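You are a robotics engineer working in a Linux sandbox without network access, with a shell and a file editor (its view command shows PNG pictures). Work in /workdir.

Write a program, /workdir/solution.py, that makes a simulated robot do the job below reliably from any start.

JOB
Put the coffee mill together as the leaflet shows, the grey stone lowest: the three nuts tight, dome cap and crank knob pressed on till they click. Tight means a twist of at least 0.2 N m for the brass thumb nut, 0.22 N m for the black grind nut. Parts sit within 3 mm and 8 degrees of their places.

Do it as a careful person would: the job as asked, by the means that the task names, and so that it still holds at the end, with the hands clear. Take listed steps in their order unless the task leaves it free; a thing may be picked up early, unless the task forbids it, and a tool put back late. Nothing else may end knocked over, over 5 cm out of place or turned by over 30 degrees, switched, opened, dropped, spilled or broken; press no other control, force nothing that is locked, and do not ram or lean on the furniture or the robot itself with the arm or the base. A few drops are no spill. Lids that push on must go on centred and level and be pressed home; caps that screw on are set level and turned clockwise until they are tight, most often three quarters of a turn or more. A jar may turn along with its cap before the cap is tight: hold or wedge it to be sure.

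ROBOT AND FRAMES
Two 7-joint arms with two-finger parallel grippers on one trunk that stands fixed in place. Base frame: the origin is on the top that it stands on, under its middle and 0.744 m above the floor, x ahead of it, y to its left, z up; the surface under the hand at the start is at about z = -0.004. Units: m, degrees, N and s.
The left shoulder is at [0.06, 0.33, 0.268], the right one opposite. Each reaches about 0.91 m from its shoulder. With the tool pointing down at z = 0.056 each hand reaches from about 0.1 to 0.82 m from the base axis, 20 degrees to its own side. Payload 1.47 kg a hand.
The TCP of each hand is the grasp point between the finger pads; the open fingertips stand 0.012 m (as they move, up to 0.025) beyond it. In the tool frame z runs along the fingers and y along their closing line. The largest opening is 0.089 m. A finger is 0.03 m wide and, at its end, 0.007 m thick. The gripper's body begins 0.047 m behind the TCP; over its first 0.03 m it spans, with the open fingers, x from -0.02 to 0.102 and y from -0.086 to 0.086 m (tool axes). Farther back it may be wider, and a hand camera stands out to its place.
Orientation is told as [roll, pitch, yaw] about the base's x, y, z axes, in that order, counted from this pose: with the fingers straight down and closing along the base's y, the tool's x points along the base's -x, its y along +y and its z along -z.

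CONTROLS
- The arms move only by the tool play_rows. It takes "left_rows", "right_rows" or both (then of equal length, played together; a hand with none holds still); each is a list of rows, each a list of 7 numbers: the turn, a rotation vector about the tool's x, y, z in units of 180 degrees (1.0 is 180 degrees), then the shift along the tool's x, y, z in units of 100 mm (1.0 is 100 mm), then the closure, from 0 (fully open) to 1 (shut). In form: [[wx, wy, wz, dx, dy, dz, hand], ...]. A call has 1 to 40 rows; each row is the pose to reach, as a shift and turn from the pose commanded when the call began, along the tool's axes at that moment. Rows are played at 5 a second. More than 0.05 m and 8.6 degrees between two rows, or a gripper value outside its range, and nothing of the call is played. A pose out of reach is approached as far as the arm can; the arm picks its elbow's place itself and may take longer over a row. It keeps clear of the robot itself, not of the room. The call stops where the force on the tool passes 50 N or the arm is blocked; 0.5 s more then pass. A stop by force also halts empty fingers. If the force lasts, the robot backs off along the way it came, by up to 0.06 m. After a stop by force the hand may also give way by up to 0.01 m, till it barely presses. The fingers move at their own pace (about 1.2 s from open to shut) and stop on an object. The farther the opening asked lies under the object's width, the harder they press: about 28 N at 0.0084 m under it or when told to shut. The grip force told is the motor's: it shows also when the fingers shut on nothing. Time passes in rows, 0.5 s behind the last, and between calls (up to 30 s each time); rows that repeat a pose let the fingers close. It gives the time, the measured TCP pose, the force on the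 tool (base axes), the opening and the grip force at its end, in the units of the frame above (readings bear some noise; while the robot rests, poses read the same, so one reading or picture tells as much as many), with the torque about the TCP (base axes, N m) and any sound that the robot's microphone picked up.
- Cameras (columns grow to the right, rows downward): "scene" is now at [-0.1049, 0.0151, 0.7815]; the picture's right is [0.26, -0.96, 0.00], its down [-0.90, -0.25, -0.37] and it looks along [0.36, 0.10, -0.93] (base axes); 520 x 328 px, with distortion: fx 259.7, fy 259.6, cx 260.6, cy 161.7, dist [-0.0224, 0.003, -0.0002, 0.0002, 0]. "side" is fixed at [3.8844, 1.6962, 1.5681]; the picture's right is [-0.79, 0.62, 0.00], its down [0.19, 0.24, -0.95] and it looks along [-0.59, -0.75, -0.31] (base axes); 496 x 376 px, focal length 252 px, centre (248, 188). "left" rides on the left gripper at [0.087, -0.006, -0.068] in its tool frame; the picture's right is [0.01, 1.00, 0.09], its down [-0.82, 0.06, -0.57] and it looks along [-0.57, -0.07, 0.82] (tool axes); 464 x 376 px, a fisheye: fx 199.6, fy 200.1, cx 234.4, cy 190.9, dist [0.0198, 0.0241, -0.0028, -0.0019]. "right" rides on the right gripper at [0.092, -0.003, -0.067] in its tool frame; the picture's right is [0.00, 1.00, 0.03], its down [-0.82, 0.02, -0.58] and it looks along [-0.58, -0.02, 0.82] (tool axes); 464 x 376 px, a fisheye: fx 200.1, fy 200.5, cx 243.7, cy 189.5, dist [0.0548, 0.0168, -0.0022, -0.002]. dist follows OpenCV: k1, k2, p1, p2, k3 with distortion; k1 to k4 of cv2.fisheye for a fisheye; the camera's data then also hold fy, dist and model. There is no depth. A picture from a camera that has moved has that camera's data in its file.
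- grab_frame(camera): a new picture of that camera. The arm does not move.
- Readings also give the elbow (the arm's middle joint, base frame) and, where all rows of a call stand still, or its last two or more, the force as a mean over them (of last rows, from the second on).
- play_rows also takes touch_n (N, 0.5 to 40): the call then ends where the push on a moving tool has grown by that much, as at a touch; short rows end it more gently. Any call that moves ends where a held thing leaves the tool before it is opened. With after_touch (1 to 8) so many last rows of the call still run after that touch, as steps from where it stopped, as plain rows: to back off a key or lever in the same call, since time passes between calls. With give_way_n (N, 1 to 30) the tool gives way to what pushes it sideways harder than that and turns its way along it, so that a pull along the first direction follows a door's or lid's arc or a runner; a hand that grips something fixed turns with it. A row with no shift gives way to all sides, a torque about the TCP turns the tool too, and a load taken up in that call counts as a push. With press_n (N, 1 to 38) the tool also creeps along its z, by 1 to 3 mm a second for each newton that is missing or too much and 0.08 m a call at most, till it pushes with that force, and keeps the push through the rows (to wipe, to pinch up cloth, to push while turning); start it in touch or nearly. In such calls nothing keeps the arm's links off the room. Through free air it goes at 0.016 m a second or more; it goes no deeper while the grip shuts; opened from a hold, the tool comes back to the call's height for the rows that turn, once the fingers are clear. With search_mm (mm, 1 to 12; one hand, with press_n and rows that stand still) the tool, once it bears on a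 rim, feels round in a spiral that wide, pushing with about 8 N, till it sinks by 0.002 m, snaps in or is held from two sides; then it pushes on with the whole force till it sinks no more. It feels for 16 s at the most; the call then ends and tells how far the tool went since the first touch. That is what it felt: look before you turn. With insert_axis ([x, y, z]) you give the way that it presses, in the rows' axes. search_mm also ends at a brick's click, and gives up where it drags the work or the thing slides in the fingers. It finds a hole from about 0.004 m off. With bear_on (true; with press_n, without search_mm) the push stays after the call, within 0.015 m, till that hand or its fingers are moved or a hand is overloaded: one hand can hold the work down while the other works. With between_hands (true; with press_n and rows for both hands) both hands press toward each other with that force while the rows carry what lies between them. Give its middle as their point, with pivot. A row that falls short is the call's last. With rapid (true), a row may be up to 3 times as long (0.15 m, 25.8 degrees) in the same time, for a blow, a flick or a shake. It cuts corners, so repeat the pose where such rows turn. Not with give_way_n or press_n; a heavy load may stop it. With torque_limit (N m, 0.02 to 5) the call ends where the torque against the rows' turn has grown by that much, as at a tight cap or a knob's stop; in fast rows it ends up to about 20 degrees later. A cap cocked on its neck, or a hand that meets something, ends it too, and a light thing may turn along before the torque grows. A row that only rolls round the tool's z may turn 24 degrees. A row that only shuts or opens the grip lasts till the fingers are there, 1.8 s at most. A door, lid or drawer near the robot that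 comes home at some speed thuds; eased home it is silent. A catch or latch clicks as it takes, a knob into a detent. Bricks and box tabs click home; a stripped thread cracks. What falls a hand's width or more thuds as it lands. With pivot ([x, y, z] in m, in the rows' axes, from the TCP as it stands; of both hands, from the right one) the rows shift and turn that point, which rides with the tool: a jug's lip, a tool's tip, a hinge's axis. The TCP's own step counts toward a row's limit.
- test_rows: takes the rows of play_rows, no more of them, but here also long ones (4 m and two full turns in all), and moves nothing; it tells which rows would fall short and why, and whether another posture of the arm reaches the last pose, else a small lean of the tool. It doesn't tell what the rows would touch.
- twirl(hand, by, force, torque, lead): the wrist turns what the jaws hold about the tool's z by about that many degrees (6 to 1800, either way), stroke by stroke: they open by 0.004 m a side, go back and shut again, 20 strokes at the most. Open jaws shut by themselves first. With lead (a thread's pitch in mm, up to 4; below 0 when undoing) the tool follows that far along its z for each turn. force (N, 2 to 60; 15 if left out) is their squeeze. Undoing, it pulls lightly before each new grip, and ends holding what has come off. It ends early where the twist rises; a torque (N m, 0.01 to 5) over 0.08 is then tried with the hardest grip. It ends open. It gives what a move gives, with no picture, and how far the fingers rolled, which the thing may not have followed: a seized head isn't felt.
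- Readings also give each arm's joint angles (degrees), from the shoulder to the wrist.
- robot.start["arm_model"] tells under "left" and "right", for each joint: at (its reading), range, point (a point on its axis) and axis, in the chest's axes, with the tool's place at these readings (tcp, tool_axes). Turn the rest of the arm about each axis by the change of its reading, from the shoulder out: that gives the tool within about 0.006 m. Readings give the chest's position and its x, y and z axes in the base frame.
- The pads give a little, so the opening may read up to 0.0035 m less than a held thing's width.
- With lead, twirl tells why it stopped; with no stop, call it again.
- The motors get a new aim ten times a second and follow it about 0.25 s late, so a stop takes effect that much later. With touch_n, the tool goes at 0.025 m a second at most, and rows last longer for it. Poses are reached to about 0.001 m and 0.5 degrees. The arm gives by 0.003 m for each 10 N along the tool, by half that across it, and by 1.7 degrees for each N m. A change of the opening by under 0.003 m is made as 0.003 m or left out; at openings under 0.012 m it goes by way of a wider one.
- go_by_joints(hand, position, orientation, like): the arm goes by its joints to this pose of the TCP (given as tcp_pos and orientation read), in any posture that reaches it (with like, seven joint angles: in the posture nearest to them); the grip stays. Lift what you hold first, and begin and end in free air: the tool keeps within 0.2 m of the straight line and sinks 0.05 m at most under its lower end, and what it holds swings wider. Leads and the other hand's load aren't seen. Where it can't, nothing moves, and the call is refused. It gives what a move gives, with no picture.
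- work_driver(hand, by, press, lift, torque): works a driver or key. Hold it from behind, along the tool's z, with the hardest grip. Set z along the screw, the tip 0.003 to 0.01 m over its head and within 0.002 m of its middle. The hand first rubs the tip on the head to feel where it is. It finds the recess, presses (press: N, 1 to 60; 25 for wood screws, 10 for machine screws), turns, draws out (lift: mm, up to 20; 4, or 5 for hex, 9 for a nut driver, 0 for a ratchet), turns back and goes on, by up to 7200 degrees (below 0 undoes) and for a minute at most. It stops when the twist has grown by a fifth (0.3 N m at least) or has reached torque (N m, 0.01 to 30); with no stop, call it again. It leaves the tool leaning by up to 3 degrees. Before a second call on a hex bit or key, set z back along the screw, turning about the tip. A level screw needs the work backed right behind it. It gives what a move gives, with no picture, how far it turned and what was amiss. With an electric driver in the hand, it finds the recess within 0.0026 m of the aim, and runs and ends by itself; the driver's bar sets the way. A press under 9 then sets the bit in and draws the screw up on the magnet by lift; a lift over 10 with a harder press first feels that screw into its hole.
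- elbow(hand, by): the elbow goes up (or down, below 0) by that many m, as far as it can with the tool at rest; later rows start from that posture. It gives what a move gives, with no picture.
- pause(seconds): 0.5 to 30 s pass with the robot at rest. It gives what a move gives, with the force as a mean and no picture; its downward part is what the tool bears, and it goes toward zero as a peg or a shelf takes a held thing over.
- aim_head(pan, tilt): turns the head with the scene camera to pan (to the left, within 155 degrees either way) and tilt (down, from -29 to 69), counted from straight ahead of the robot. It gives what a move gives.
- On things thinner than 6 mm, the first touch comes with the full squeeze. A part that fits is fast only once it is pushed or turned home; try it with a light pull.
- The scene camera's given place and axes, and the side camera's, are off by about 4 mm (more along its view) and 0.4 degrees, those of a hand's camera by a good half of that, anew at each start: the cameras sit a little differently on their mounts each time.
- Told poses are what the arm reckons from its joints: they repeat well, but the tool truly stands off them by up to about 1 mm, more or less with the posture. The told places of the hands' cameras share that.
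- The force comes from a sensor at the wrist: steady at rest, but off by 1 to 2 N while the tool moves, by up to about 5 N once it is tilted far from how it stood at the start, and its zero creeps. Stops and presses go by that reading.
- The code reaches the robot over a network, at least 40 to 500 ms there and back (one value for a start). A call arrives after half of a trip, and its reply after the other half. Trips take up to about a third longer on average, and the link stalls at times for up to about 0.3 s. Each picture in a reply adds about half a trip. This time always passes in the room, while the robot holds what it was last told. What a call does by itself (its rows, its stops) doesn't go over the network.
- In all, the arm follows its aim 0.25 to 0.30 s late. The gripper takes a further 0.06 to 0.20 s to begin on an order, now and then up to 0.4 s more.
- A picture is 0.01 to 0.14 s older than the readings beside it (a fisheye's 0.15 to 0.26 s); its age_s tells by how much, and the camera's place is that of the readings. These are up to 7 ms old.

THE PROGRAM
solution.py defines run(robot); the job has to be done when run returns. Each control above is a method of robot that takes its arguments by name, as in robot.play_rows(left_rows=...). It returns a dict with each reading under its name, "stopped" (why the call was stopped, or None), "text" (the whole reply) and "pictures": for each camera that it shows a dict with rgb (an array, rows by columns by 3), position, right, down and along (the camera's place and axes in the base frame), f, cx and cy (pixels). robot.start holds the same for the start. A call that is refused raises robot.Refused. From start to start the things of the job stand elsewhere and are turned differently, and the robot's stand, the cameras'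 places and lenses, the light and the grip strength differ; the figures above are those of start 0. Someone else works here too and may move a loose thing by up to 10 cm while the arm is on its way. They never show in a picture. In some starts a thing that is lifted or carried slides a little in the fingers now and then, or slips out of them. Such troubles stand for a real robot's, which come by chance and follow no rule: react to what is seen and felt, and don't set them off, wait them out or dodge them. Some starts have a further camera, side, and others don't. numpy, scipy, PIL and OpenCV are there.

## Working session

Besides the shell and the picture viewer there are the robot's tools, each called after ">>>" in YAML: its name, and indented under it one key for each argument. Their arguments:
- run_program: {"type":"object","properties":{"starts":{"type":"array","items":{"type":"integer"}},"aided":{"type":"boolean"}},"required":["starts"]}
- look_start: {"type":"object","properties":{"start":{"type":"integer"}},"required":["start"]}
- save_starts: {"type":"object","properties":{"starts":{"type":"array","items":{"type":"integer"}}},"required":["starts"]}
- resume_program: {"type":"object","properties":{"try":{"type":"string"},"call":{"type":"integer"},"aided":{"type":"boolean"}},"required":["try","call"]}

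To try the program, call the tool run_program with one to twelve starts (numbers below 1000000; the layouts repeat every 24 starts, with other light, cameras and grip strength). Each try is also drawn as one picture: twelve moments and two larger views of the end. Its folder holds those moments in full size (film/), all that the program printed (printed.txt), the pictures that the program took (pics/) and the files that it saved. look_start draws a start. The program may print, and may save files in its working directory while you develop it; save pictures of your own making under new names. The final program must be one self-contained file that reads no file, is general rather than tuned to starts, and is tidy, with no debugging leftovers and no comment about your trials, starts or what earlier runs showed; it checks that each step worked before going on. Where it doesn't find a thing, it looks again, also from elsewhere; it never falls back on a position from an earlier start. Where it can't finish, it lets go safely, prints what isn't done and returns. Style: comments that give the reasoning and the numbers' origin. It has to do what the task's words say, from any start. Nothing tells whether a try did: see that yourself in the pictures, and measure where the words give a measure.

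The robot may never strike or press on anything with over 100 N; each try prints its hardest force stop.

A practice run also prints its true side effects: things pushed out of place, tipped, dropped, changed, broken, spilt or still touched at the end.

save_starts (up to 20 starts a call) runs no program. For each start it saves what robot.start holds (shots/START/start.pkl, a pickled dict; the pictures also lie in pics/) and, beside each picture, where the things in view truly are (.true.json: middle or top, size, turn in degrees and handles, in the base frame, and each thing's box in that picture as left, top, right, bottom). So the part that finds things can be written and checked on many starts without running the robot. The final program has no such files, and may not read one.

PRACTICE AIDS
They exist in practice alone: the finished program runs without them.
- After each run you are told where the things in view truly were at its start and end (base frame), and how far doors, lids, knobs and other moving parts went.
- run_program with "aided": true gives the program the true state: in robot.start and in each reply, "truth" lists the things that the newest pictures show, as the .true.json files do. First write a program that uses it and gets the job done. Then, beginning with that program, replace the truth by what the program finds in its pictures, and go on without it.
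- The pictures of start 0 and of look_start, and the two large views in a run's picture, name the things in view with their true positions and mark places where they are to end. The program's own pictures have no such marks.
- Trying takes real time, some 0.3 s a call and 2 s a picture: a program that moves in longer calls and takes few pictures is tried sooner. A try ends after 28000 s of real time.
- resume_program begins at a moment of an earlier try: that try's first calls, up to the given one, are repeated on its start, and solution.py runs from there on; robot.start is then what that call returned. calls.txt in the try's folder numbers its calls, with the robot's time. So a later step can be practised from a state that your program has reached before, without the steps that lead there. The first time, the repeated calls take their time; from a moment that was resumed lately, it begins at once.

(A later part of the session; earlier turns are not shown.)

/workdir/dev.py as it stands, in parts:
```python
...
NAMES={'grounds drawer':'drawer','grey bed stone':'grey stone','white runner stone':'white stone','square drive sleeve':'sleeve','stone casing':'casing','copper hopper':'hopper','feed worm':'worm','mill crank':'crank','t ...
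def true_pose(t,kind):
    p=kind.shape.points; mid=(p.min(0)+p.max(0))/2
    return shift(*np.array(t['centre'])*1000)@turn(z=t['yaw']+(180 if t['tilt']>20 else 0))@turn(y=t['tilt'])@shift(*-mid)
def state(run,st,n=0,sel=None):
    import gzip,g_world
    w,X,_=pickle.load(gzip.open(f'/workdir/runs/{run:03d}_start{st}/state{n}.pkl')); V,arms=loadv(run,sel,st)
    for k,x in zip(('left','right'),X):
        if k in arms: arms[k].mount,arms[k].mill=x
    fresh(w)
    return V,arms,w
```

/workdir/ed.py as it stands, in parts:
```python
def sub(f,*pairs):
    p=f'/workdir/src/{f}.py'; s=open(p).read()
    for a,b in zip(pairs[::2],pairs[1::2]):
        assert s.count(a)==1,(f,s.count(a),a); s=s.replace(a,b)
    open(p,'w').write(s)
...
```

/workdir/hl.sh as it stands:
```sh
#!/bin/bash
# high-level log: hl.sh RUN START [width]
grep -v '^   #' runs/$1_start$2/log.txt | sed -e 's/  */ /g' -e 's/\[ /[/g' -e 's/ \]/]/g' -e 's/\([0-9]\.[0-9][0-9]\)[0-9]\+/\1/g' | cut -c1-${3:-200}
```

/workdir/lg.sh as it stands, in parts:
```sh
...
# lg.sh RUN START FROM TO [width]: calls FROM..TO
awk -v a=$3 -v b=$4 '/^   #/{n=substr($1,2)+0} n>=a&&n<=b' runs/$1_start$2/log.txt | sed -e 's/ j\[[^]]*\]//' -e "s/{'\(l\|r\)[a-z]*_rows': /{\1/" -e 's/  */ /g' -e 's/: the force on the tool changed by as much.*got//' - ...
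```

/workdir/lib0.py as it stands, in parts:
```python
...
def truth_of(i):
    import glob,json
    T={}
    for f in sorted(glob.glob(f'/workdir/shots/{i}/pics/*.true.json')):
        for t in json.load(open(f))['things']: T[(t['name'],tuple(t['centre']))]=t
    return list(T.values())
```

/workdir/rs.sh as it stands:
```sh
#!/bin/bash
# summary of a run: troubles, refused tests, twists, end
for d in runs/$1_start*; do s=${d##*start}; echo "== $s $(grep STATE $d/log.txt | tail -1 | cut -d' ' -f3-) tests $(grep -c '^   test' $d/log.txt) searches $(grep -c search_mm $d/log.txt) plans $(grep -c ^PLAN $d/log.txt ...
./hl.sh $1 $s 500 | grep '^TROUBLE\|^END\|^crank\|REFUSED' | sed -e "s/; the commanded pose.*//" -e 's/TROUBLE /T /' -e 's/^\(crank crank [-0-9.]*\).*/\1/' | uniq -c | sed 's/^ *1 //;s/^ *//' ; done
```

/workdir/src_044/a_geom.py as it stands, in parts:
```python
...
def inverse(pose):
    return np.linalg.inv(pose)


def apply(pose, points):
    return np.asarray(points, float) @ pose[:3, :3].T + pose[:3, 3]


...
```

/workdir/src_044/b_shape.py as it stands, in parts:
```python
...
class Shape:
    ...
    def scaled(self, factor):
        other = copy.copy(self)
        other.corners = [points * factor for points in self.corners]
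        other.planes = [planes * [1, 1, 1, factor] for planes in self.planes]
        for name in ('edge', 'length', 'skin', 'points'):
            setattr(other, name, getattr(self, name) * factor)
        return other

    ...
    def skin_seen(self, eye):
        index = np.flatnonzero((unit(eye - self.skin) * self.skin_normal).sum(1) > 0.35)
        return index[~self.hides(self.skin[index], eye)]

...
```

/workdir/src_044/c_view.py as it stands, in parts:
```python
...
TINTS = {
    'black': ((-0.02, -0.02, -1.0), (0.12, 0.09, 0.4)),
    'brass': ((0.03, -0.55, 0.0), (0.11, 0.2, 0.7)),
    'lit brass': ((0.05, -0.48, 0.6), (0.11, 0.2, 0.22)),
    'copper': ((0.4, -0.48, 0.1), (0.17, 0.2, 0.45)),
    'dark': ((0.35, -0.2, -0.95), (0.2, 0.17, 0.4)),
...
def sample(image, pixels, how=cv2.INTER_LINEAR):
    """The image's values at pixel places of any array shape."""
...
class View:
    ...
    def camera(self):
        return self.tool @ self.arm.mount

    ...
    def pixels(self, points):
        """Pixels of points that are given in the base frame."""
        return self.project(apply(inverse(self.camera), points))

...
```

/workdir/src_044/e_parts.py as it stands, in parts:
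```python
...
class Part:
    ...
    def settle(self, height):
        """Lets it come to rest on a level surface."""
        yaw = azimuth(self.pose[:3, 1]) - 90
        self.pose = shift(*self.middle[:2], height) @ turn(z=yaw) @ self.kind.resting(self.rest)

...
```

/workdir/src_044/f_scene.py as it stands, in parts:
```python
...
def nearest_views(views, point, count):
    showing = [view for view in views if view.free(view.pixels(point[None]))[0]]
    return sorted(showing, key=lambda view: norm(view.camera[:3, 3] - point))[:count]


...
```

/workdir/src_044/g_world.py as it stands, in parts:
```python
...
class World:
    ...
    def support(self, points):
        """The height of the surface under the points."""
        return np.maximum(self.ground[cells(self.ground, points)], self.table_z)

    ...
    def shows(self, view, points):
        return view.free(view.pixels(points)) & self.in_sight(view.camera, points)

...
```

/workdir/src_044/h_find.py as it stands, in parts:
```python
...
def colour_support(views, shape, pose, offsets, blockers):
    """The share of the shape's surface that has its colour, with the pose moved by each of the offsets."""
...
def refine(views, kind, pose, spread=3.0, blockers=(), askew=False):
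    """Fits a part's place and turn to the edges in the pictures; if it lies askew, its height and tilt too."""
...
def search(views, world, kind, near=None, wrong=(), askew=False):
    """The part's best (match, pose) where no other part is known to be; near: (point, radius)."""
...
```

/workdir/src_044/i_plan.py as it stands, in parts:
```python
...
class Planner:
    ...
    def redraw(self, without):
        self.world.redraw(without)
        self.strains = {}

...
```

>>> run_program:
  starts: [376,377,378,379,380,381,382,383]
  aided: true

```text
start 376: the program ran to its end; ended at 1681 s after 1243 calls; force stops 0; side effects: none; picture: runs/045_start376/film.png
truly, at the start (base frame, m): grounds drawer middle [0.45, 0.337, 0.012], turned 19.0 degrees; grey bed stone middle [0.538, 0.593, 0.003], turned -115.0 degrees; white runner stone middle [0.35, -0.106, 0.003], turned -38.0 degrees; square drive sleeve middle [0.21, 0.069, 0.044], turned 161.0 degrees; stone casing middle [0.537, 0.134, 0.014], turned 43.0 degrees; copper hopper middle [0.588, 0.336, 0.014], turned 41.0 degrees; feed worm middle [0.464, 0.003, 0.02], turned -126.0 degrees; mill crank middle [0.426, -0.263, 0.006], turned -131.0 degrees; thrust washer middle [0.18, 0.035, 0.013], turned 24.0 degrees; red spacer middle [0.053, 0.163, 0.001], turned -49.0 degrees; brass thumb nut middle [0.284, 0.145, 0.011], turned -64.0 degrees; brass thumb nut middle [0.166, -0.077, 0.003], turned -32.0 degrees; black grind nut middle [0.591, 0.46, 0.002], turned 1.0 degrees; dome cap middle [0.167, -0.146, 0.003], turned -25.0 degrees; crank knob middle [0.355, -0.002, 0.008], turned -92.0 degrees
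truly, at the end (base frame, m): grounds drawer middle [0.369, 0.172, 0.021], turned -131.0 degrees; white runner stone middle [0.387, 0.157, 0.083], turned 145.0 degrees; stone casing middle [0.388, 0.158, 0.077], turned 74.0 degrees; copper hopper middle [0.387, 0.157, 0.115], turned -131.0 degrees; feed worm middle [0.388, 0.157, 0.117], turned -40.0 degrees; mill crank middle [0.371, 0.138, 0.154], turned -131.0 degrees; thrust washer middle [0.387, 0.157, 0.159], turned 28.0 degrees; brass thumb nut middle [0.34, 0.103, 0.107], turned -108.0 degrees; brass thumb nut middle [0.434, 0.211, 0.107], turned -85.0 degrees; black grind nut middle [0.387, 0.157, 0.18], turned -12.0 degrees; dome cap middle [0.387, 0.157, 0.197], turned 5.0 degrees; crank knob middle [0.335, 0.097, 0.168], turned 11.0 degrees

start 377: the program ran to its end; ended at 1978 s after 1458 calls; force stops 0; side effects: none; picture: runs/045_start377/film.png
truly, at the start (base frame, m): grounds drawer middle [0.339, 0.448, 0.009], turned 164.0 degrees; grey bed stone middle [0.502, 0.296, 0.001], turned -65.0 degrees; white runner stone middle [0.582, 0.602, 0.001], turned 19.0 degrees; square drive sleeve middle [0.235, 0.074, 0.041], turned -137.0 degrees; stone casing middle [0.567, 0.175, 0.011], turned -151.0 degrees; copper hopper middle [0.735, 0.201, 0.011], turned 116.0 degrees; feed worm middle [0.561, 0.351, 0.017], turned -100.0 degrees; mill crank middle [0.304, -0.05, 0.003], turned -122.0 degrees; thrust washer middle [0.197, 0.038, 0.011], turned -137.0 degrees; red spacer middle [0.135, -0.151, -0.001], turned 72.0 degrees; brass thumb nut middle [0.531, 0.069, 0.0], turned -106.0 degrees; brass thumb nut middle [0.279, 0.167, 0.008], turned -148.0 degrees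; black grind nut middle [0.296, -0.161, -0.001], turned -175.0 degrees; dome cap middle [0.182, -0.216, 0.001], turned 41.0 degrees; crank knob middle [0.406, -0.046, 0.006], turned -133.0 degrees; leaflet middle [0.589, -0.111, 0.131], turned -130.0 degrees
truly, at the end (base frame, m): grounds drawer middle [0.357, 0.182, 0.018], turned -132.0 degrees; white runner stone middle [0.374, 0.166, 0.08], turned -42.0 degrees; stone casing middle [0.375, 0.166, 0.074], turned -31.0 degrees; copper hopper middle [0.375, 0.166, 0.112], turned -133.0 degrees; mill crank middle [0.357, 0.148, 0.149], turned -133.0 degrees; brass thumb nut middle [0.326, 0.114, 0.104], turned -57.0 degrees; brass thumb nut middle [0.423, 0.219, 0.104], turned 76.0 degrees; black grind nut middle [0.374, 0.166, 0.175], turned -143.0 degrees; dome cap middle [0.375, 0.166, 0.194], turned 67.0 degrees; crank knob middle [0.321, 0.108, 0.163], turned -17.0 degrees

start 378: the program ran to its end; ended at 1622 s after 1137 calls; force stops 0; side effects: none; picture: runs/045_start378/film.png
truly, at the start (base frame, m): grounds drawer middle [0.442, -0.155, 0.017], turned 135.0 degrees; grey bed stone middle [0.374, 0.419, 0.008], turned -1.0 degrees; white runner stone middle [0.371, 0.685, 0.008], turned -170.0 degrees; square drive sleeve middle [0.285, 0.043, 0.049], turned 152.0 degrees; stone casing middle [0.46, 0.289, 0.019], turned -144.0 degrees; copper hopper middle [0.339, 0.528, 0.019], turned 4.0 degrees; feed worm middle [0.29, 0.399, 0.025], turned -139.0 degrees; mill crank middle [0.129, 0.438, 0.011], turned -173.0 degrees; thrust washer middle [0.292, 0.005, 0.018], turned -100.0 degrees; red spacer middle [0.476, 0.108, 0.006], turned 82.0 degrees; brass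 thumb nut middle [0.179, 0.133, 0.008], turned -120.0 degrees; brass thumb nut middle [0.207, 0.066, 0.008], turned -126.0 degrees; black grind nut middle [0.513, -0.062, 0.007], turned 99.0 degrees; dome cap middle [0.434, 0.053, 0.008], turned 99.0 degrees; crank knob middle [0.377, 0.089, 0.013], turned 32.0 degrees; leaflet middle [0.665, 0.29, 0.134], turned -87.0 degrees
truly, at the end (base frame, m): grounds drawer middle [0.305, 0.247, 0.025], turned -84.0 degrees; white runner stone middle [0.328, 0.249, 0.087], turned -174.0 degrees; stone casing middle [0.328, 0.249, 0.081], turned -144.0 degrees; copper hopper middle [0.328, 0.249, 0.119], turned -84.0 degrees; feed worm middle [0.328, 0.249, 0.121], turned -84.0 degrees; mill crank middle [0.331, 0.224, 0.156], turned -84.0 degrees; brass thumb nut middle [0.334, 0.178, 0.111], turned 119.0 degrees; brass thumb nut middle [0.32, 0.319, 0.111], turned -22.0 degrees; black grind nut middle [0.327, 0.249, 0.182], turned 1.0 degrees; dome cap middle [0.327, 0.249, 0.199], turned 114.0 degrees; crank knob middle [0.336, 0.171, 0.17], turned 138.0 degrees

start 379: the program ran to its end; ended at 4469 s after 2837 calls; force stops 0; side effects: none; picture: runs/045_start379/film.png
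truly, at the start (base frame, m): grounds drawer middle [0.151, 0.089, 0.012], turned 2.0 degrees; grey bed stone middle [0.136, 0.525, 0.004], turned 101.0 degrees; white runner stone middle [0.16, 0.313, 0.004], turned -100.0 degrees; square drive sleeve middle [0.294, 0.002, 0.043], turned 178.0 degrees; stone casing middle [0.403, 0.524, 0.014], turned -8.0 degrees; copper hopper middle [0.438, 0.221, 0.014], turned -81.0 degrees; feed worm middle [0.402, 0.391, 0.02], turned 31.0 degrees; mill crank middle [0.188, -0.095, 0.006], turned 110.0 degrees; thrust washer middle [0.294, -0.067, 0.013], turned 123.0 degrees; red spacer middle [0.295, -0.163, 0.01], turned 66.0 degrees; brass thumb nut middle [0.504, -0.313, 0.003], turned -37.0 degrees; brass thumb nut middle [0.5, -0.212, 0.003], turned 47.0 degrees; black grind nut middle [0.469, 0.043, 0.002], turned 67.0 degrees; dome cap middle [0.21, -0.291, 0.004], turned 62.0 degrees; crank knob middle [0.517, -0.051, 0.008], turned -145.0 degrees; parts board middle [0.288, -0.117, 0.009], turned -90.0 degrees
truly, at the end (base frame, m): grounds drawer middle [0.322, 0.131, 0.02], turned -88.0 degrees; stone casing middle [0.342, 0.131, 0.074], turned 160.0 degrees; copper hopper middle [0.344, 0.132, 0.111], turned -88.0 degrees; feed worm middle [0.344, 0.132, 0.113], turned -175.0 degrees; mill crank middle [0.347, 0.109, 0.147], turned -83.0 degrees; thrust washer middle [0.344, 0.133, 0.153], turned 109.0 degrees; red spacer middle [0.295, -0.163, 0.01], turned 66.0 degrees; brass thumb nut middle [0.341, 0.201, 0.103], turned -77.0 degrees; brass thumb nut middle [0.347, 0.064, 0.103], turned -172.0 degrees; black grind nut middle [0.469, 0.043, 0.002], turned 67.0 degrees; dome cap middle [0.21, -0.291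, 0.004], turned 62.0 degrees; crank knob middle [0.517, -0.051, 0.008], turned -145.0 degrees
Stopped at the spacer: it is not held. Not done: spacer, grind nut, cap, knob, setting of the crank.

start 380: the program ran to its end; ended at 1678 s after 1189 calls; force stops 0; side effects: none; picture: runs/045_start380/film.png
truly, at the start (base frame, m): grounds drawer middle [0.514, -0.159, 0.01], turned -4.0 degrees; grey bed stone middle [0.265, 0.68, 0.001], turned -96.0 degrees; white runner stone middle [0.302, 0.526, 0.001], turned -114.0 degrees; square drive sleeve middle [0.31, 0.01, 0.04], turned -142.0 degrees; stone casing middle [0.428, 0.419, 0.011], turned -116.0 degrees; copper hopper middle [0.553, 0.364, 0.011], turned 83.0 degrees; feed worm middle [0.433, 0.549, 0.017], turned -91.0 degrees; mill crank middle [0.238, 0.36, 0.004], turned 50.0 degrees; thrust washer middle [0.319, -0.034, 0.011], turned -121.0 degrees; red spacer middle [0.139, 0.066, -0.001], turned -163.0 degrees; brass thumb nut middle [0.5, -0.054, 0.001], turned 178.0 degrees; brass thumb nut middle [0.451, -0.062, 0.001], turned 154.0 degrees; black grind nut middle [0.481, 0.137, 0.0], turned -59.0 degrees; dome cap middle [0.552, -0.021, 0.001], turned 21.0 degrees; crank knob middle [0.355, -0.298, 0.006], turned -123.0 degrees; parts board middle [0.321, -0.082, 0.006], turned -89.0 degrees
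truly, at the end (base frame, m): grounds drawer middle [0.354, 0.185, 0.018], turned -95.0 degrees; stone casing middle [0.374, 0.182, 0.071], turned -131.0 degrees; copper hopper middle [0.376, 0.182, 0.107], turned -95.0 degrees; feed worm middle [0.376, 0.183, 0.109], turned 85.0 degrees; mill crank middle [0.373, 0.159, 0.143], turned -95.0 degrees; thrust washer middle [0.375, 0.183, 0.148], turned -134.0 degrees; brass thumb nut middle [0.37, 0.115, 0.099], turned -18.0 degrees; brass thumb nut middle [0.381, 0.25, 0.099], turned 48.0 degrees; black grind nut middle [0.375, 0.183, 0.167], turned 98.0 degrees; dome cap middle [0.375, 0.183, 0.184], turned -174.0 degrees; crank knob middle [0.369, 0.108, 0.156], turned 57.0 degrees

start 381: the program ran to its end; ended at 2303 s after 1661 calls; force stops 1, the hardest at 50 N; side effects: none; picture: runs/045_start381/film.png
truly, at the start (base frame, m): grounds drawer middle [0.372, -0.021, 0.009], turned -73.0 degrees; grey bed stone middle [0.334, 0.472, 0.0], turned 99.0 degrees; white runner stone middle [0.191, 0.659, 0.0], turned -63.0 degrees; square drive sleeve middle [0.227, -0.002, 0.041], turned 103.0 degrees; stone casing middle [0.445, 0.133, 0.011], turned 52.0 degrees; copper hopper middle [0.457, 0.41, 0.011], turned -138.0 degrees; feed worm middle [0.379, 0.595, 0.017], turned 161.0 degrees; mill crank middle [0.288, 0.348, 0.003], turned -5.0 degrees; thrust washer middle [0.221, -0.068, 0.01], turned 93.0 degrees; red spacer middle [0.353, -0.242, -0.002], turned 3.0 degrees; brass thumb nut middle [0.043, -0.175, -0.001], turned 140.0 degrees; brass thumb nut middle [0.135, 0.212, -0.001], turned 40.0 degrees; black grind nut middle [0.361, -0.161, -0.002], turned 153.0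 degrees; dome cap middle [0.459, -0.141, 0.0], turned 138.0 degrees; crank knob middle [0.1, -0.105, 0.005], turned 89.0 degrees; parts board middle [0.229, -0.118, 0.005], turned -84.0 degrees
truly, at the end (base frame, m): grounds drawer middle [0.27, 0.179, 0.017], turned -95.0 degrees; stone casing middle [0.293, 0.176, 0.074], turned 97.0 degrees; copper hopper middle [0.293, 0.177, 0.112], turned 85.0 degrees; feed worm middle [0.293, 0.177, 0.114], turned 85.0 degrees; mill crank middle [0.291, 0.152, 0.15], turned -95.0 degrees; brass thumb nut middle [0.287, 0.105, 0.104], turned -169.0 degrees; brass thumb nut middle [0.299, 0.249, 0.104], turned -157.0 degrees; black grind nut middle [0.293, 0.177, 0.177], turned 105.0 degrees; dome cap middle [0.293, 0.177, 0.194], turned -33.0 degrees; crank knob middle [0.286, 0.098, 0.165], turned -18.0 degrees

start 382: the program ran to its end; ended at 1667 s after 1168 calls; force stops 0; side effects: none; picture: runs/045_start382/film.png
truly, at the start (base frame, m): grounds drawer middle [0.456, -0.023, 0.01], turned 138.0 degrees; grey bed stone middle [0.501, 0.456, 0.002], turned 147.0 degrees; white runner stone middle [0.129, 0.487, 0.002], turned -35.0 degrees; square drive sleeve middle [0.221, -0.073, 0.038], turned 15.0 degrees; stone casing middle [0.454, 0.315, 0.012], turned 63.0 degrees; copper hopper middle [0.449, 0.126, 0.012], turned -95.0 degrees; feed worm middle [0.178, 0.416, 0.017], turned 90.0 degrees; mill crank middle [0.374, 0.325, 0.005], turned -110.0 degrees; thrust washer middle [0.221, -0.136, 0.011], turned -84.0 degrees; red spacer middle [0.334, -0.027, 0.001], turned -139.0 degrees; brass thumb nut middle [0.307, -0.198, 0.002], turned -175.0 degrees; brass thumb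 nut middle [0.289, -0.32, 0.002], turned 79.0 degrees; black grind nut middle [0.357, -0.14, 0.001], turned -5.0 degrees; dome cap middle [0.111, 0.061, 0.002], turned 175.0 degrees; crank knob middle [0.559, -0.097, 0.007], turned 99.0 degrees; parts board middle [0.226, -0.183, 0.007], turned -84.0 degrees
truly, at the end (base frame, m): grounds drawer middle [0.301, 0.117, 0.018], turned -91.0 degrees; white runner stone middle [0.322, 0.116, 0.073], turned -180.0 degrees; stone casing middle [0.322, 0.117, 0.068], turned 78.0 degrees; copper hopper middle [0.322, 0.116, 0.101], turned -91.0 degrees; feed worm middle [0.321, 0.116, 0.103], turned 0.0 degrees; mill crank middle [0.321, 0.094, 0.135], turned -91.0 degrees; brass thumb nut middle [0.32, 0.053, 0.094], turned -38.0 degrees; brass thumb nut middle [0.322, 0.18, 0.094], turned 93.0 degrees; black grind nut middle [0.321, 0.116, 0.158], turned -179.0 degrees; dome cap middle [0.321, 0.116, 0.173], turned 71.0 degrees; crank knob middle [0.32, 0.046, 0.147], turned -90.0 degrees

start 383: the program ran to its end; ended at 1734 s after 1144 calls; force stops 0; side effects: none; picture: runs/045_start383/film.png
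truly, at the start (base frame, m): grounds drawer middle [0.606, -0.205, 0.011], turned 107.0 degrees; grey bed stone middle [-0.056, 0.189, 0.003], turned -90.0 degrees; white runner stone middle [0.044, -0.1, 0.003], turned 45.0 degrees; square drive sleeve middle [0.409, -0.369, 0.042], turned 77.0 degrees; stone casing middle [0.15, -0.043, 0.013], turned 45.0 degrees; copper hopper middle [0.138, 0.15, 0.013], turned 19.0 degrees; feed worm middle [0.266, 0.002, 0.019], turned -161.0 degrees; mill crank middle [0.264, 0.113, 0.005], turned 73.0 degrees; thrust washer middle [0.432, -0.397, 0.012], turned 158.0 degrees; red spacer middle [0.429, -0.25, 0.001], turned 71.0 degrees; brass thumb nut middle [0.363, -0.23, 0.01], turned -145.0 degrees; brass thumb nut middle [0.536, -0.039, 0.002], turned -45.0 degrees; black grind nut middle [0.71, -0.312, 0.001], turned 162.0 degrees; dome cap middle [0.491, -0.189, 0.003], turned 10.0 degrees; crank knob middle [0.436, -0.025, 0.008], turned 13.0 degrees; parts board middle [0.475, -0.426, 0.008], turned -40.0 degrees
truly, at the end (base frame, m): grounds drawer middle [0.321, -0.136, 0.02], turned -41.0 degrees; copper hopper middle [0.335, -0.119, 0.11], turned 139.0 degrees; mill crank middle [0.353, -0.135, 0.146], turned -41.0 degrees; brass thumb nut middle [0.387, -0.164, 0.102], turned -138.0 degrees; brass thumb nut middle [0.283, -0.075, 0.102], turned -30.0 degrees; black grind nut middle [0.335, -0.119, 0.171], turned 1.0 degrees; dome cap middle [0.335, -0.119, 0.188], turned -5.0 degrees; crank knob middle [0.393, -0.169, 0.16], turned -168.0 degrees; corner post middle [-0.421, 0.657, 0.061], turned 49.0 degrees; corner post middle [-0.463, 0.693, 0.061], turned 49.0 degrees; nail brush middle [-0.15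, 0.773, 0.013], turned -16.0 degrees
```

```bash
cd /workdir; ./rs.sh 045 | grep -v "^END\|^crank" | cut -c1-130 | head -40; ./hl.sh 045 379 150 | grep spacer | cut -c1-110 | head -14; grep -h "^press" runs/045_start377/log.txt | cut -c1-90; grep -B5 -A3 "passed its limit" runs/045_start381/log.txt | sed -e 's/ j\[[^]]*\]//' -e 's/  */ /g' -e "s/go_by_joints {[^}]*}/GBJ/" | cut -c1-200 | head -12
```

```text
== 376 1205 mounted 15 t1645.0 r1911 cpu128 tests 0 searches 3 plans 21
T pick grind nut Trouble('stopped in row 4 (left hand): the held thing left the tool
== 377 1442 mounted 15 t1960.1 r2239 cpu147 tests 12 searches 5 plans 20
T pick grey stone Moved('it is not between the fingers')
== 378 1121 mounted 15 t1605.5 r1881 cpu137 tests 0 searches 4 plans 18
T pick thumb nut Moved('it is no longer there')
== 379 1046 mounted 11 t1666.7 r1855 cpu127 tests 0 searches 7 plans 22
T pick white stone NoWay(Refused('it found no way there; nothing moved'))
T put white stone Trouble('it does not go down to its seat')
T pick white stone Moved('it lies otherwise')
T screw thumb nut Trouble('the arm fell short')
3 T confirm spacer Trouble('no hand can bring it to its place')
3 T pick spacer Trouble('it is not held')
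T pick spacer Moved('it is no longer there')
4 T pick spacer Trouble('it is not held')
== 380 1148 mounted 15 t1635.5 r2043 cpu167 tests 11 searches 7 plans 20
T put hopper Trouble('stopped (left hand): the held thing left the tool
2 T pick crank NoWay(Refused('it found no way there; nothing moved'))
== 381 1589 mounted 15 t2230.6 r2561 cpu191 tests 0 searches 2 plans 25
T put cap Trouble('stopped (right hand): the held thing left the tool
T pick cap Trouble('stopped in row 2 (left hand): the force on the tool passed its limit at 50 N (the readings are from after the 
T put cap Trouble('stopped (right hand): the held thing left the tool
== 382 1127 mounted 15 t1620.9 r1910 cpu107 tests 0 searches 2 plans 17
== 383 1128 mounted 15 t1716.4 r2001 cpu120 tests 0 searches 4 plans 18
seen spacer 0.35 [257. 33. 10.] err[-38.38 196.36 0.13] yaw -66 lean 0/0
guess spacer 0.35 [257. 33. 10.] err[-38.38 196.36 0.13] yaw -66 lean 0/0
close spacer 0.21 [265. 30. 12.] err[-30.37 192.74 2.15] yaw 23 lean 90/0
guess spacer 0.26 [346. 65. 99.] err[50.75 228.36 89.11] yaw -66 lean 0/0
close spacer 0.14 [339. 76. 65.] err[44.14 238.87 54.55] yaw 59 lean 90/0
guess spacer 0.24 [341. 200. 99.] err[45.51 362.85 89.11] yaw -66 lean 0/0
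close spacer 0.15 [329. 194. 65.] err[33.75 356.91 54.55] yaw -35 lean 90/0
guess spacer 0.25 [399. 37. 10.] err[104.47 200.23 0.13] yaw -66 lean 0/0
close spacer 0.15 [388. 34. 12.] err[93.28 196.91 2.15] yaw 21 lean 90/0
guess spacer 0.23 [343. 130. 81.] err[48.02 292.53 70.67] yaw -61 lean 90/0
close spacer 0.07 [346. 120. 65.] err[51.03 282.71 54.55] yaw 29 lean 90/0
guess spacer 0.29 [260. 34. 10.] err[-35.39 197.49 0.13] yaw -66 lean 0/0
close spacer 0.12 [273. 43. 12.] 
guess spacer 0.25 [249. 219. 10.] err[-46.49 381.95 0.13] yaw -66 lean 0/0
press 12 2.193098848389411 2.193098848389411 None
press 18 2.193098848389411 2.193098848389411 snap
press home 2.193098848389411 2.193098848389411 None
press 12 1.2555563969220032 1.1555563969220088 None
press 18 1.2555563969220032 0.25555639692200316 snap
press home 1.2555563969220032 0.15555639692200884 None
 #1189 t1664.5 r1996 play_rows {'left_rows': 11, 'touch_n': 5} p[381.8 272.5 25. ] o[ 0.1 -15. -150. ] w37.2 g0.1 F[0.1 0.1 0.1] T[-0.01 0. -0.03] 
 #1191 view 120 left pick cap
final cap 0.37 [377. 270. 0.] err[1.14 0.55 0.1 ] yaw 169 lean 0/86
 #1192 t1667.4 r1999 play_rows {'left_rows': 1} p[385.3 272.6 30.5] o[ 0.5 -14.7 -150.1] w12.8 g28.1 F[ 1.4 0.3 11.2] T[-0.13 -0.01 -0.02] 
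gripped cap w-4.1
 #1193 t1668.4 r2000 play_rows {'left_rows': 4} p[384. 271.5 32.7] o[ 0.3 -15.1 -150.1] w0.0 g22.0 F[ 0. -0.1 0.3] T[ 0.02 -0.02 -0.03] stops so far: 1, the hardest at 50 N | stopped in row 2 (left ha
TROUBLE pick cap Trouble('stopped in row 2 (left hand): the force on the tool passed its limit at 50 N (the readings are from after the stop); the commanded pose is now the measured one')
 #1194 t1669.7 r2001 play_rows {'left_rows': 1} p[383.9 271.6 32.7] o[ 0.3 -15.1 -150.1] w26.8 g0.1 F[0.1 0. 0.1] T[ 0.02 0.01 -0.03] stops so far: 1, the hardest at 50 N
 #1195 t1671.1 r2003 play_rows {'left_rows': 4} p[383.6 271.4 88.2] o[ 0.4 -14.8 -150.1] w26.8 g0.0 F[0.3 0.1 0. ] T[-0.01 0.03 -0.04] stops so far: 1, the hardest at 50 N
 #1198 t1672.5 r2004 play_rows {'left_rows': 2} p[383.6 271.5 129.9] o[ 0.4 -14.8 -150.1] w26.8 g0.0 F[0.3 0.1 0. ] T[-0.02 0.04 -0.03] stops so far: 1, the hardest at 50 N
```

```bash
cd /workdir && cat crop.py | cut -c1-220; python crop.py 45:379:spacer 2>&1 | tail -3; grep -n "def likeness" -B32 -A22 src/c_view.py | cut -c1-150
```

```text
# crop.py RUN:START NAME [views]: crops round the true part
from dev import *
from j_job import *
import sys
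ims=[]
for a in sys.argv[1:]:
    run,st,name,*sel=a.split(':'); sel=list(eval('['+sel[0]+']')) if sel else None
    V,arms,w=state(int(run),st,0,sel or range(0,32,2)); w.redraw(); kind=next(k for k in KINDS if k.name==name).scaled(w.scale)
    t=[t for t in lib0.truth_of(int(st)%24) if NAMES.get(t['name'])==name][0]; pose=true_pose(t,kind); c=Part(kind,pose).middle
    for v in [V[i] for i in sel] if sel else nearest_views([v for v in V[:32:2] if w.shows(v,c[None])[0]],c,3):
        if sel: t=min([t for t in v.d['truth'] if NAMES.get(t['name'])==name] or [t],key=lambda t:norm(np.array(t['centre'])*1000-v.tool[:3,3])); pose=true_pose(t,kind); c=Part(kind,pose).middle
        h=int(max(14,np.ptp(kind.shape.points,axis=0).max()*200/norm(v.camera[:3,3]-c))); p=v.pixels(c).astype(int); q=refine([v],kind,pose,1.0)
        ims.append(label(cv2.resize(np.pad(gam(v.rgb),((h,h),(h,h),(0,0)))[p[1]:p[1]+2*h,p[0]:p[0]+2*h],(190,190),interpolation=cv2.INTER_CUBIC),f'{outline_support([v],kind.shape,q):.2f} {colour_support([v],kind.shape,q,
wr('v/a.png',tile(ims,min(6,len(ims))))
112-        return cv2.erode(valid, np.ones((5, 5), np.uint8), borderValue=0)
113-
114-    @cached_property
115-    def _colours(self):
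116-        """Per pixel (ln red/green, ln blue/green, ln brightness), and how much it looks like
117-        the table top. Each picture has its own cast and exposure; the table gives both."""
118-        logs = np.log(cv2.GaussianBlur(self.rgb.astype(np.float32), (0, 0), 0.7) + 10)
119-        colour = logs @ np.array([[1, -1, 0], [0, -1, 1], [0.4, 0.5, 0.1]], np.float32).T
120-        # Of all that lies between the arms' far reaches, the table is the bluest green.
121-        line = np.tan(np.linspace(-1, 1, 60))
122-        rays = np.stack(np.meshgrid(line, line, 1.0), axis=-1).reshape(-1, 3) @ self.told[:3, :3].T
123-        ground = self.told[:3, 3] + rays * self.told[2, 3] / np.maximum(-rays[:, 2:], 0.01)
124-        pixels = self.pixels(ground[(np.abs(ground[:, :2] - [300, 0]) < [400, 800]).all(1)])
125-        seen = np.r_[sample(colour, pixels[self.free(pixels)]), [[*TABLE_TINT, 4.6]]]
126-        seen = seen[seen[:, 2] > np.percentile(seen[:, 2], 70) - 0.8]
127-        blueness = 0.4 * seen[:, 1] - seen[:, 0]
128-        table = np.median(seen[blueness >= np.percentile(blueness, 90) - 0.12], axis=0)
129-        colour += np.float32([*TABLE_TINT, 0] - table)
130-        # 1 at the table's own tint and beyond, 0 at grey; other hues and deep shade count less.
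131-        tint = TABLE_TINT / (TABLE_TINT @ TABLE_TINT)
132-        along, aside = colour[..., :2] @ tint, np.abs(colour[..., :2] @ [tint[1], -tint[0]])
133-        likeness = np.clip((along - 0.3) / 0.35, 0, 1) * np.clip((0.75 - aside) / 0.3, 0, 1)
134-        return colour, (likeness * np.clip((colour[..., 2] + 1.5) / 0.4, 0, 1)).astype(np.float32)
135-
136-    @property
137-    def colour(self):
138-        return self._colours[0]
139-
140-    @property
141-    def table(self):
142-        return self._colours[1]
143-
144:    def likeness(self, pixels, material):
145-        """How much the pixels look like the material, from 0 to 1."""
146-        table = sample(self.table, pixels)
147-        if material == 'table':
148-            return table
149-        mean, spread = TINTS[material]
150-        distance = (((sample(self.colour, pixels) - mean) / spread) ** 2).sum(-1)
151-        return (1 - table) / (1 + (distance / 8) ** 2)  # 19 in 20 pixels lie under 8
152-
153-    def free(self, pixels):
154-        return sample(self.valid, pixels, cv2.INTER_NEAREST) > 0
155-
156-    @cached_property
157-    def slopes(self):
158-        """Gradients of brightness and two colour differences, relative to the local
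159-        brightness, so that edges count alike in light and shade."""
160-        mix = np.array([[0.3, 0.55, 0.15], [0.7, -0.7, 0], [0.25, 0.25, -0.5]], np.float32)
161-        image = cv2.GaussianBlur(self.rgb.astype(np.float32) @ mix.T, (0, 0), 0.6)
162-        level = (cv2.GaussianBlur(image[..., 0], (0, 0), 6) + 40)[..., None]
163-        return [cv2.Scharr(image, -1, *d) / 32 / level for d in ((1, 0), (0, 1))]
164-
165-    def slope_along(self, pixels, directions, how=cv2.INTER_LINEAR):
166-        across, down = (sample(slope, pixels, how) for slope in self.slopes)
```

View /workdir/v/a.png

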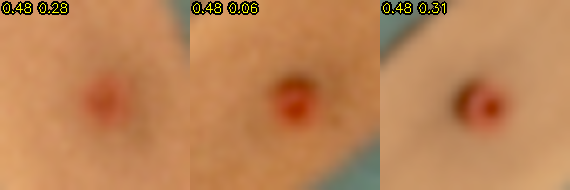

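```bash
cd /workdir && grep -n "^TINTS" -A14 src/c_view.py | cut -c1-130; cat > t40.py <<'E'
from dev import *
from j_job import *
import sys
for a in sys.argv[2:]:
    run,st=map(int,a.split(':')); name=sys.argv[1]
    V,arms,w=state(run,st,0,range(0,36,2)); w.redraw(); kind=next(k for k in KINDS if k.name==name).scaled(w.scale)
    t=[t for t in lib0.truth_of(st%24) if NAMES.get(t['name'])==name][0]; p=Part(kind,true_pose(t,kind)); p.settle(w.support(p.middle)); pose=p.pose; c=p.middle; out=[]
    for v in nearest_views([v for v in V[:36:2] if w.shows(v,c[None])[0]],c,3):
        q=refine([v],kind,pose,1.0); i=kind.shape.skin_seen(apply(inverse(q),v.camera[:3,3])); px=v.pixels(apply(q,kind.shape.skin[i]))
        out.append(f'{np.median(sample(v.colour,px),axis=0).round(2)} {colour_support([v],kind.shape,q,np.zeros(3),()):.2f}')
    print(a,round(c[2]-w.table_z),*out)
E
python t40.py spacer 45:379 34:187 37:259 44:369 35:201 45:376 45:377 45:378 45:380 45:381 2>&1 | cut -c1-150;  ./hl.sh 045 379 150 | grep "close spacer" | awk '$3>0.2' | cut -c1-50 | head -30 | paste - - 
```

```text
11:TINTS = {
12-    'black': ((-0.02, -0.02, -1.0), (0.12, 0.09, 0.4)),
13-    'brass': ((0.03, -0.55, 0.0), (0.11, 0.2, 0.7)),
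14-    'lit brass': ((0.05, -0.48, 0.6), (0.11, 0.2, 0.22)),
15-    'copper': ((0.4, -0.48, 0.1), (0.17, 0.2, 0.45)),
16-    'dark': ((0.35, -0.2, -0.95), (0.2, 0.17, 0.4)),
17-    'grey': ((-0.02, 0.03, -0.4), (0.09, 0.07, 0.3)),
18-    'red': ((0.75, -0.08, -0.35), (0.28, 0.12, 0.35)),
19-    'steel': ((0.0, -0.01, 0.5), (0.1, 0.1, 0.3)),
20-    'white': ((0.0, -0.01, 0.5), (0.08, 0.08, 0.4)),
21-    'wood': ((0.37, -0.42, -0.5), (0.18, 0.22, 0.6)),
22-}
23-
24-
25-def fingertip(opening):
45:379 14 [ 0.81 -0.49 -0.01] 0.28 [ 1.01 -0.73 -0.24] 0.06 [ 0.79 -0.48 -0.2 ] 0.31
34:187 14 [ 0.73 -0.28  0.06] 0.77 [ 0.91 -0.41 -0.26] 0.49 [ 0.71 -0.36 -0.22] 0.60
37:259 14 [ 0.74 -0.48 -0.18] 0.34 [ 0.92 -0.64 -0.51] 0.11 [ 0.94 -0.18 -0.31] 0.74
44:369 13 [ 1.05  0.03 -0.44] 0.81 [ 0.99 -0.39 -0.56] 0.47 [ 0.75 -0.33 -0.59] 0.50
35:201 13 [ 0.84 -0.15 -0.25] 0.89 [ 0.91 -0.24 -0.55] 0.66 [ 0.78 -0.23 -0.58] 0.61
45:376 6 [ 0.71  0.03 -0.25] 0.94 [ 0.55  0.07 -0.49] 0.66 [ 0.53  0.08 -0.68] 0.64
45:377 6 [ 0.93  0.16 -0.32] 0.66 [ 0.88  0.18 -0.51] 0.58 [ 0.58  0.   -0.51] 0.82
45:378 6 [ 0.64  0.   -0.35] 0.95 [ 0.74 -0.08 -0.31] 0.95 [ 0.77 -0.08 -0.26] 0.96
45:380 6 [ 0.57 -0.1  -0.08] 0.94 [ 0.83 -0.08 -0.19] 0.96 [ 0.45 -0.1  -0.28] 0.88
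45:381 6 [ 0.51 -0.17 -0.31] 0.92 [ 0.39 -0.16 -0.43] 0.80 [ 0.34 -0.11 -0.44] 0.79
close spacer 0.21 [265. 30. 12.] err[-30.37 192.74	close spacer 0.30 [251. 225. 1.] err[-43.92 388. -
close spacer 0.31 [259. 33. 1.] err[-36.24 195.67 	close spacer 0.21 [297. 55. 65.] err[2.22 217.95 5
close spacer 0.31 [400. 36. 3.] err[105.03 198.97 	close spacer 0.24 [257. 32. 4.] err[-37.99 194.77 
close spacer 0.22 [388. 62. 65.] err[92.99 225.43 	close spacer 0.23 [303. 67. 63.] err[8.1 229.88 53
close spacer 0.24 [387. 159. 65.] err[91.88 322.01	close spacer 0.26 [297. 53. 66.] err[2.34 215.54 5
close spacer 0.24 [291. 191. 68.] err[-3.95 353.96	close spacer 0.28 [392. 234. 4.] err[96.64 397.18 
close spacer 0.32 [385. 201. 63.] 	
```

```bash
cd /workdir && cat st1.py | cut -c1-250; python st1.py close 37 2>&1 | cut -c1-200 | head -30
```

```text
import re,glob,sys,numpy as np,collections
D=collections.defaultdict(lambda:([],[]))
for f in sorted(glob.glob('runs/0*/log.txt')):
    if int(f[5:8])<int(sys.argv[2]): continue
    for l in open(f):
        m=re.match(sys.argv[1]+r' ([a-z ]+) ([\d.]+) \[.*?\] err\[(.*?)\].*lean (\d+)/(\d+)',l)
        if m:
            e=np.linalg.norm([float(x) for x in m[3].split()]); D[m[1]][int(e>6)].append((float(m[2]),int(m[4])))
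for k,(t,f) in D.items():
    print(k,len(t),'true low',[x for x,_ in sorted(t)[:9]],'| false',len(f),[f'{x}/{l}' for x,l in sorted(f)[::-1][:9]])
grey stone 69 true low [0.27, 0.32, 0.32, 0.32, 0.32, 0.33, 0.33, 0.33, 0.34] | false 0 []
grind nut 51 true low [0.27, 0.4, 0.4, 0.4, 0.41, 0.42, 0.43, 0.43, 0.44] | false 1 ['0.01/0']
knob 143 true low [0.27, 0.27, 0.28, 0.28, 0.29, 0.3, 0.3, 0.31, 0.31] | false 0 []
worm 81 true low [0.31, 0.33, 0.33, 0.34, 0.34, 0.35, 0.36, 0.37, 0.37] | false 0 []
cap 65 true low [0.26, 0.27, 0.28, 0.31, 0.31, 0.31, 0.33, 0.34, 0.35] | false 3 ['0.19/159', '0.14/156', '0.09/90']
sleeve 103 true low [0.17, 0.18, 0.18, 0.19, 0.19, 0.19, 0.19, 0.19, 0.19] | false 39 ['0.6/90', '0.44/90', '0.41/90', '0.4/90', '0.37/90', '0.36/90', '0.35/90', '0.32/91', '0.31/90']
drawer 68 true low [0.23, 0.47, 0.47, 0.47, 0.48, 0.48, 0.49, 0.5, 0.5] | false 7 ['0.32/0', '0.31/0', '0.17/180', '0.11/90', '0.06/0', '0.05/180', '0.02/0']
white stone 50 true low [0.2, 0.34, 0.47, 0.48, 0.51, 0.52, 0.54, 0.54, 0.54] | false 0 []
casing 54 true low [0.23, 0.3, 0.33, 0.35, 0.36, 0.36, 0.38, 0.4, 0.4] | false 2 ['0.03/0', '0.01/90']
hopper 39 true low [0.31, 0.33, 0.35, 0.35, 0.38, 0.4, 0.41, 0.43, 0.45] | false 1 ['0.39/0']
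thumb nut 119 true low [0.1, 0.11, 0.18, 0.21, 0.26, 0.27, 0.27, 0.28, 0.28] | false 7 ['0.34/90', '0.16/90', '0.1/88', '0.05/110', '0.03/0', '0.02/9', '0.01/72']
crank 59 true low [0.24, 0.27, 0.31, 0.32, 0.33, 0.33, 0.34, 0.35, 0.37] | false 1 ['0.3/0']
washer 41 true low [0.42, 0.45, 0.46, 0.55, 0.56, 0.59, 0.59, 0.59, 0.64] | false 0 []
spacer 47 true low [0.13, 0.18, 0.24, 0.27, 0.27, 0.27, 0.28, 0.29, 0.3] | false 37 ['0.31/31', '0.31/6', '0.3/6', '0.28/86', '0.26/114', '0.24/111', '0.24/90', '0.24/23', '0.23/83']
```

```bash
cd /workdir && python st1.py seen 31 2>&1 | cut -c1-170 | head -30; grep -h "^seen \(thumb nut\|spacer\|grind nut\|cap\|knob\|worm\|crank\) 0.[0-3]" runs/0{3[1-9],4}*_start*/log.txt /dev/null -H | sed -e 's/runs.//' -e 's/.log.txt:seen//' | tr -s ' ' | awk '{split($1,a,"start"); print a[2]%24, $0}' | cut -c1-85 | sort -n | head -40
```

```text
hopper 89 true low [0.62, 0.63, 0.63, 0.65, 0.66, 0.66, 0.66, 0.69, 0.69] | false 0 []
drawer 89 true low [0.49, 0.52, 0.52, 0.53, 0.54, 0.54, 0.54, 0.55, 0.55] | false 0 []
crank 88 true low [0.31, 0.43, 0.46, 0.49, 0.52, 0.53, 0.53, 0.53, 0.53] | false 1 ['0.21/0']
casing 88 true low [0.48, 0.49, 0.5, 0.52, 0.55, 0.55, 0.55, 0.56, 0.56] | false 1 ['0.55/0']
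grey stone 89 true low [0.42, 0.42, 0.43, 0.43, 0.44, 0.44, 0.44, 0.45, 0.45] | false 0 []
white stone 89 true low [0.42, 0.51, 0.57, 0.59, 0.6, 0.61, 0.62, 0.63, 0.63] | false 0 []
grind nut 89 true low [0.41, 0.44, 0.52, 0.54, 0.54, 0.55, 0.55, 0.55, 0.55] | false 0 []
knob 88 true low [0.32, 0.32, 0.32, 0.34, 0.34, 0.35, 0.35, 0.35, 0.35] | false 1 ['0.26/78']
thumb nut 178 true low [0.38, 0.43, 0.46, 0.48, 0.5, 0.5, 0.56, 0.56, 0.6] | false 0 []
washer 89 true low [0.55, 0.59, 0.59, 0.59, 0.61, 0.66, 0.66, 0.66, 0.66] | false 0 []
worm 89 true low [0.19, 0.36, 0.36, 0.37, 0.37, 0.37, 0.37, 0.38, 0.38] | false 0 []
spacer 87 true low [0.27, 0.33, 0.35, 0.44, 0.44, 0.53, 0.57, 0.58, 0.59] | false 1 ['0.35/0']
cap 84 true low [0.38, 0.43, 0.44, 0.46, 0.48, 0.49, 0.5, 0.5, 0.5] | false 2 ['0.51/0', '0.49/0']
sleeve 81 true low [0.22, 0.22, 0.26, 0.26, 0.26, 0.26, 0.27, 0.28, 0.28] | false 8 ['0.39/90', '0.39/0', '0.37/0', '0.36/90', '0.34/0', '0.33/0', '0.31/90', '0.23/90']
0 031_start144 knob 0.35 [323. 198. 9.] err[-0.27 -0.15 -0.55] yaw -180 lean 78/78
0 036_start216 cap 0.38 [ 90. 220. 4.] err[ 0.03 1.12 -0.56] yaw -165 lean 0/0
0 037_start240 knob 0.39 [322. 198. 9.] err[-1.17 0.8 -0.88] yaw -180 lean 78/78
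0 043_start360 knob 0.37 [323. 197. 9.] err[ 0.36 -0.69 -0.76] yaw -180 lean 78/78
1 042_start337 worm 0.36 [422. 437. 19.] err[-0.01 0.45 -0.61] yaw -3 lean 0/0
2 037_start242 knob 0.37 [ 480. -181. 10.] err[-0.63 -0.11 -0.16] yaw -179 lean 78/78
3 035_start195 worm 0.37 [391. 281. 24.] err[-1. 0.09 0.42] yaw -6 lean 0/0
3 042_start339 worm 0.39 [391. 277. 24.] err[-1.39 -2.83 0.1 ] yaw -3 lean 0/0
4 032_start148 knob 0.34 [458. 136. 4.] err[-0.46 -0.99 -1.16] yaw -179 lean 78/78
4 035_start196 worm 0.38 [234. 358. 15.] err[-0.63 0.21 -1.25] yaw -4 lean 0/0
4 042_start340 knob 0.35 [459. 137. 4.] err[ 1.1 -0.16 -0.63] yaw -179 lean 78/78
4 042_start340 thumb nut 0.38 [227. 127. -0.] err[ 0.92 2.76 -3.35] yaw -85 lean 180/
5 031_start149 knob 0.38 [ 637. -195. 10.] err[-0.97 1.03 -0.42] yaw 179 lean 78/78
5 031_start149 worm 0.37 [ 2. 109. 21.] err[-0.69 -0.21 -0.27] yaw -4 lean 0/0
6 031_start150 knob 0.38 [344. -50. 3.] err[-0.15 0.5 -1.03] yaw 177 lean 78/78
6 036_start222 knob 0.39 [345. -49. 3.] err[ 0.86 1.08 -1.37] yaw -179 lean 78/78
6 043_start366 knob 0.37 [344. -49. 3.] err[-0.2 1.17 -1.13] yaw -178 lean 78/78
7 032_start151 knob 0.32 [ 286. -167. 3.] err[-0.25 -1.21 -0.46] yaw 179 lean 78/78
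7 032_start151 worm 0.36 [145. 545. 13.] err[-0.58 1.16 0.28] yaw -5 lean 0/0
7 035_start199 knob 0.37 [ 286. -167. 2.] err[-0.18 -0.86 -0.53] yaw 180 lean 78/78
7 042_start343 knob 0.39 [ 285. -167. 2.] err[-0.52 -1.14 -0.9 ] yaw 179 lean 78/78
8 032_start152 knob 0.37 [874. -12. 8.] err[ 0.99 -1.07 0.69] yaw 176 lean 78/78
9 031_start153 knob 0.38 [ 318. -134. 9.] err[-1.88 -1.05 -1.04] yaw 180 lean 78/78
9 044_start369 spacer 0.33 [ 34. -162. 11.] err[ 0.91 0.49 -0.36] yaw 52 lean 0/0
10 031_start154 knob 0.38 [ 558. -132. 6.] err[ 0.68 0.1 -0.85] yaw -179 lean 78/78
10 036_start226 worm 0.38 [340. 359. 19.] err[ 0.5 -0.49 0.51] yaw -7 lean 0/0
11 036_start227 knob 0.39 [399. -97. 10.] err[ 0.62 -0.6 -1.16] yaw -179 lean 78/78
12 032_start156 knob 0.39 [154. 136. 12.] err[-1.43 -0.11 -1.18] yaw -179 lean 78/78
12 036_start228 worm 0.37 [645. 338. 25.] err[ 0.68 0.18 -0.29] yaw -3 lean 0/0
14 032_start158 knob 0.32 [444. -59. 11.] err[ 0.17 -0.12 -0.92] yaw 180 lean 78/78
14 044_start374 knob 0.37 [445. -59. 10.] err[ 1.33 -0.3 -1.63] yaw -180 lean 78/78
15 032_start159 knob 0.26 [346. 269. 8.] err[ 2.6 -9.7 -0.28] yaw 60 lean 78/78
15 044_start375 knob 0.38 [345. 278. 8.] err[ 1.58 -0.72 -0.45] yaw -178 lean 78/78
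16 032_start160 knob 0.39 [355. -2. 8.] err[ 0.32 0.01 -0.25] yaw -85 lean 78/76
16 037_start256 crank 0.21 [284. 149. 14.] err[-119.08 402.45 8.27] yaw 109 lean 0/0
16 042_start352 crank 0.31 [ 443. -244. 5.] err[ 1.16 -0.08 -0.71] yaw 0 lean 0/0
17 033_start161 knob 0.38 [405. -47. 5.] err[-0.55 -0.77 -1. ] yaw 179 lean 78/78
18 033_start162 knob 0.35 [376. 89. 13.] err[-1.1 -0.25 -0.48] yaw 180 lean 78/78
19 033_start163 knob 0.34 [516. -51. 9.] err[-0.92 -0.12 0.52] yaw 180 lean 78/78
19 034_start187 spacer 0.35 [ 295. -163. 10.] err[0.38 0.3 0.14] yaw -66 lean 0/0
```

```bash
cd /workdir && python - <<'E'
from ed import *
sub('c_view','''    'steel': ((0.0''','''    'red on wood': ((0.86, -0.45, -0.25), (0.12, 0.2, 0.3)),  # a small part takes on the hue round it
    'steel': ((0.0''',
'''        mean, spread = TINTS[material]
        distance = (((sample(self.colour, pixels) - mean) / spread) ** 2).sum(-1)
''','''        colour = sample(self.colour, pixels)
        distance = np.min([(((colour - mean) / spread) ** 2).sum(-1)
                           for name, (mean, spread) in TINTS.items() if name.startswith(material)], axis=0)
''')
E
cat > t41.py <<'E'
from dev import *
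from j_job import *
import sys
for a in sys.argv[2:]:
    run,st=map(int,a.split(':')); name=sys.argv[1]
    V,arms,w=state(run,st,0,range(0,36,2)); part=next(p for p in w.loose if p.kind.name==name); part.pose=part.guess=None; w.redraw(); k=part.kind
    t=[t for t in lib0.truth_of(st%24) if NAMES.get(t['name'])==name][0]; c=Part(k,true_pose(t,k)).middle
    s,p=search(V[:36:2],w,k); s2,p2=search(V[:36:2],w,k,None,[Part(k,p)])
    print(a,round(s,2),(Part(k,p).middle-c)[:2].round(),'next',round(s2,2))
E
python t41.py spacer 45:379 34:187 37:259 44:369 35:201 45:376 45:377 45:381 2>&1 | cut -c1-150
```

```text
45:379 0.47 [0. 1.] next 0.26
34:187 0.48 [0. 0.] next 0.21
37:259 0.49 [-0. -2.] next 0.25
44:369 0.42 [1. 1.] next 0.19
35:201 0.49 [-1.  1.] next 0.2
45:376 0.6 [-1.  0.] next 0.18
45:377 0.53 [-0. -0.] next 0.21
45:381 0.62 [0. 0.] next 0.18
```

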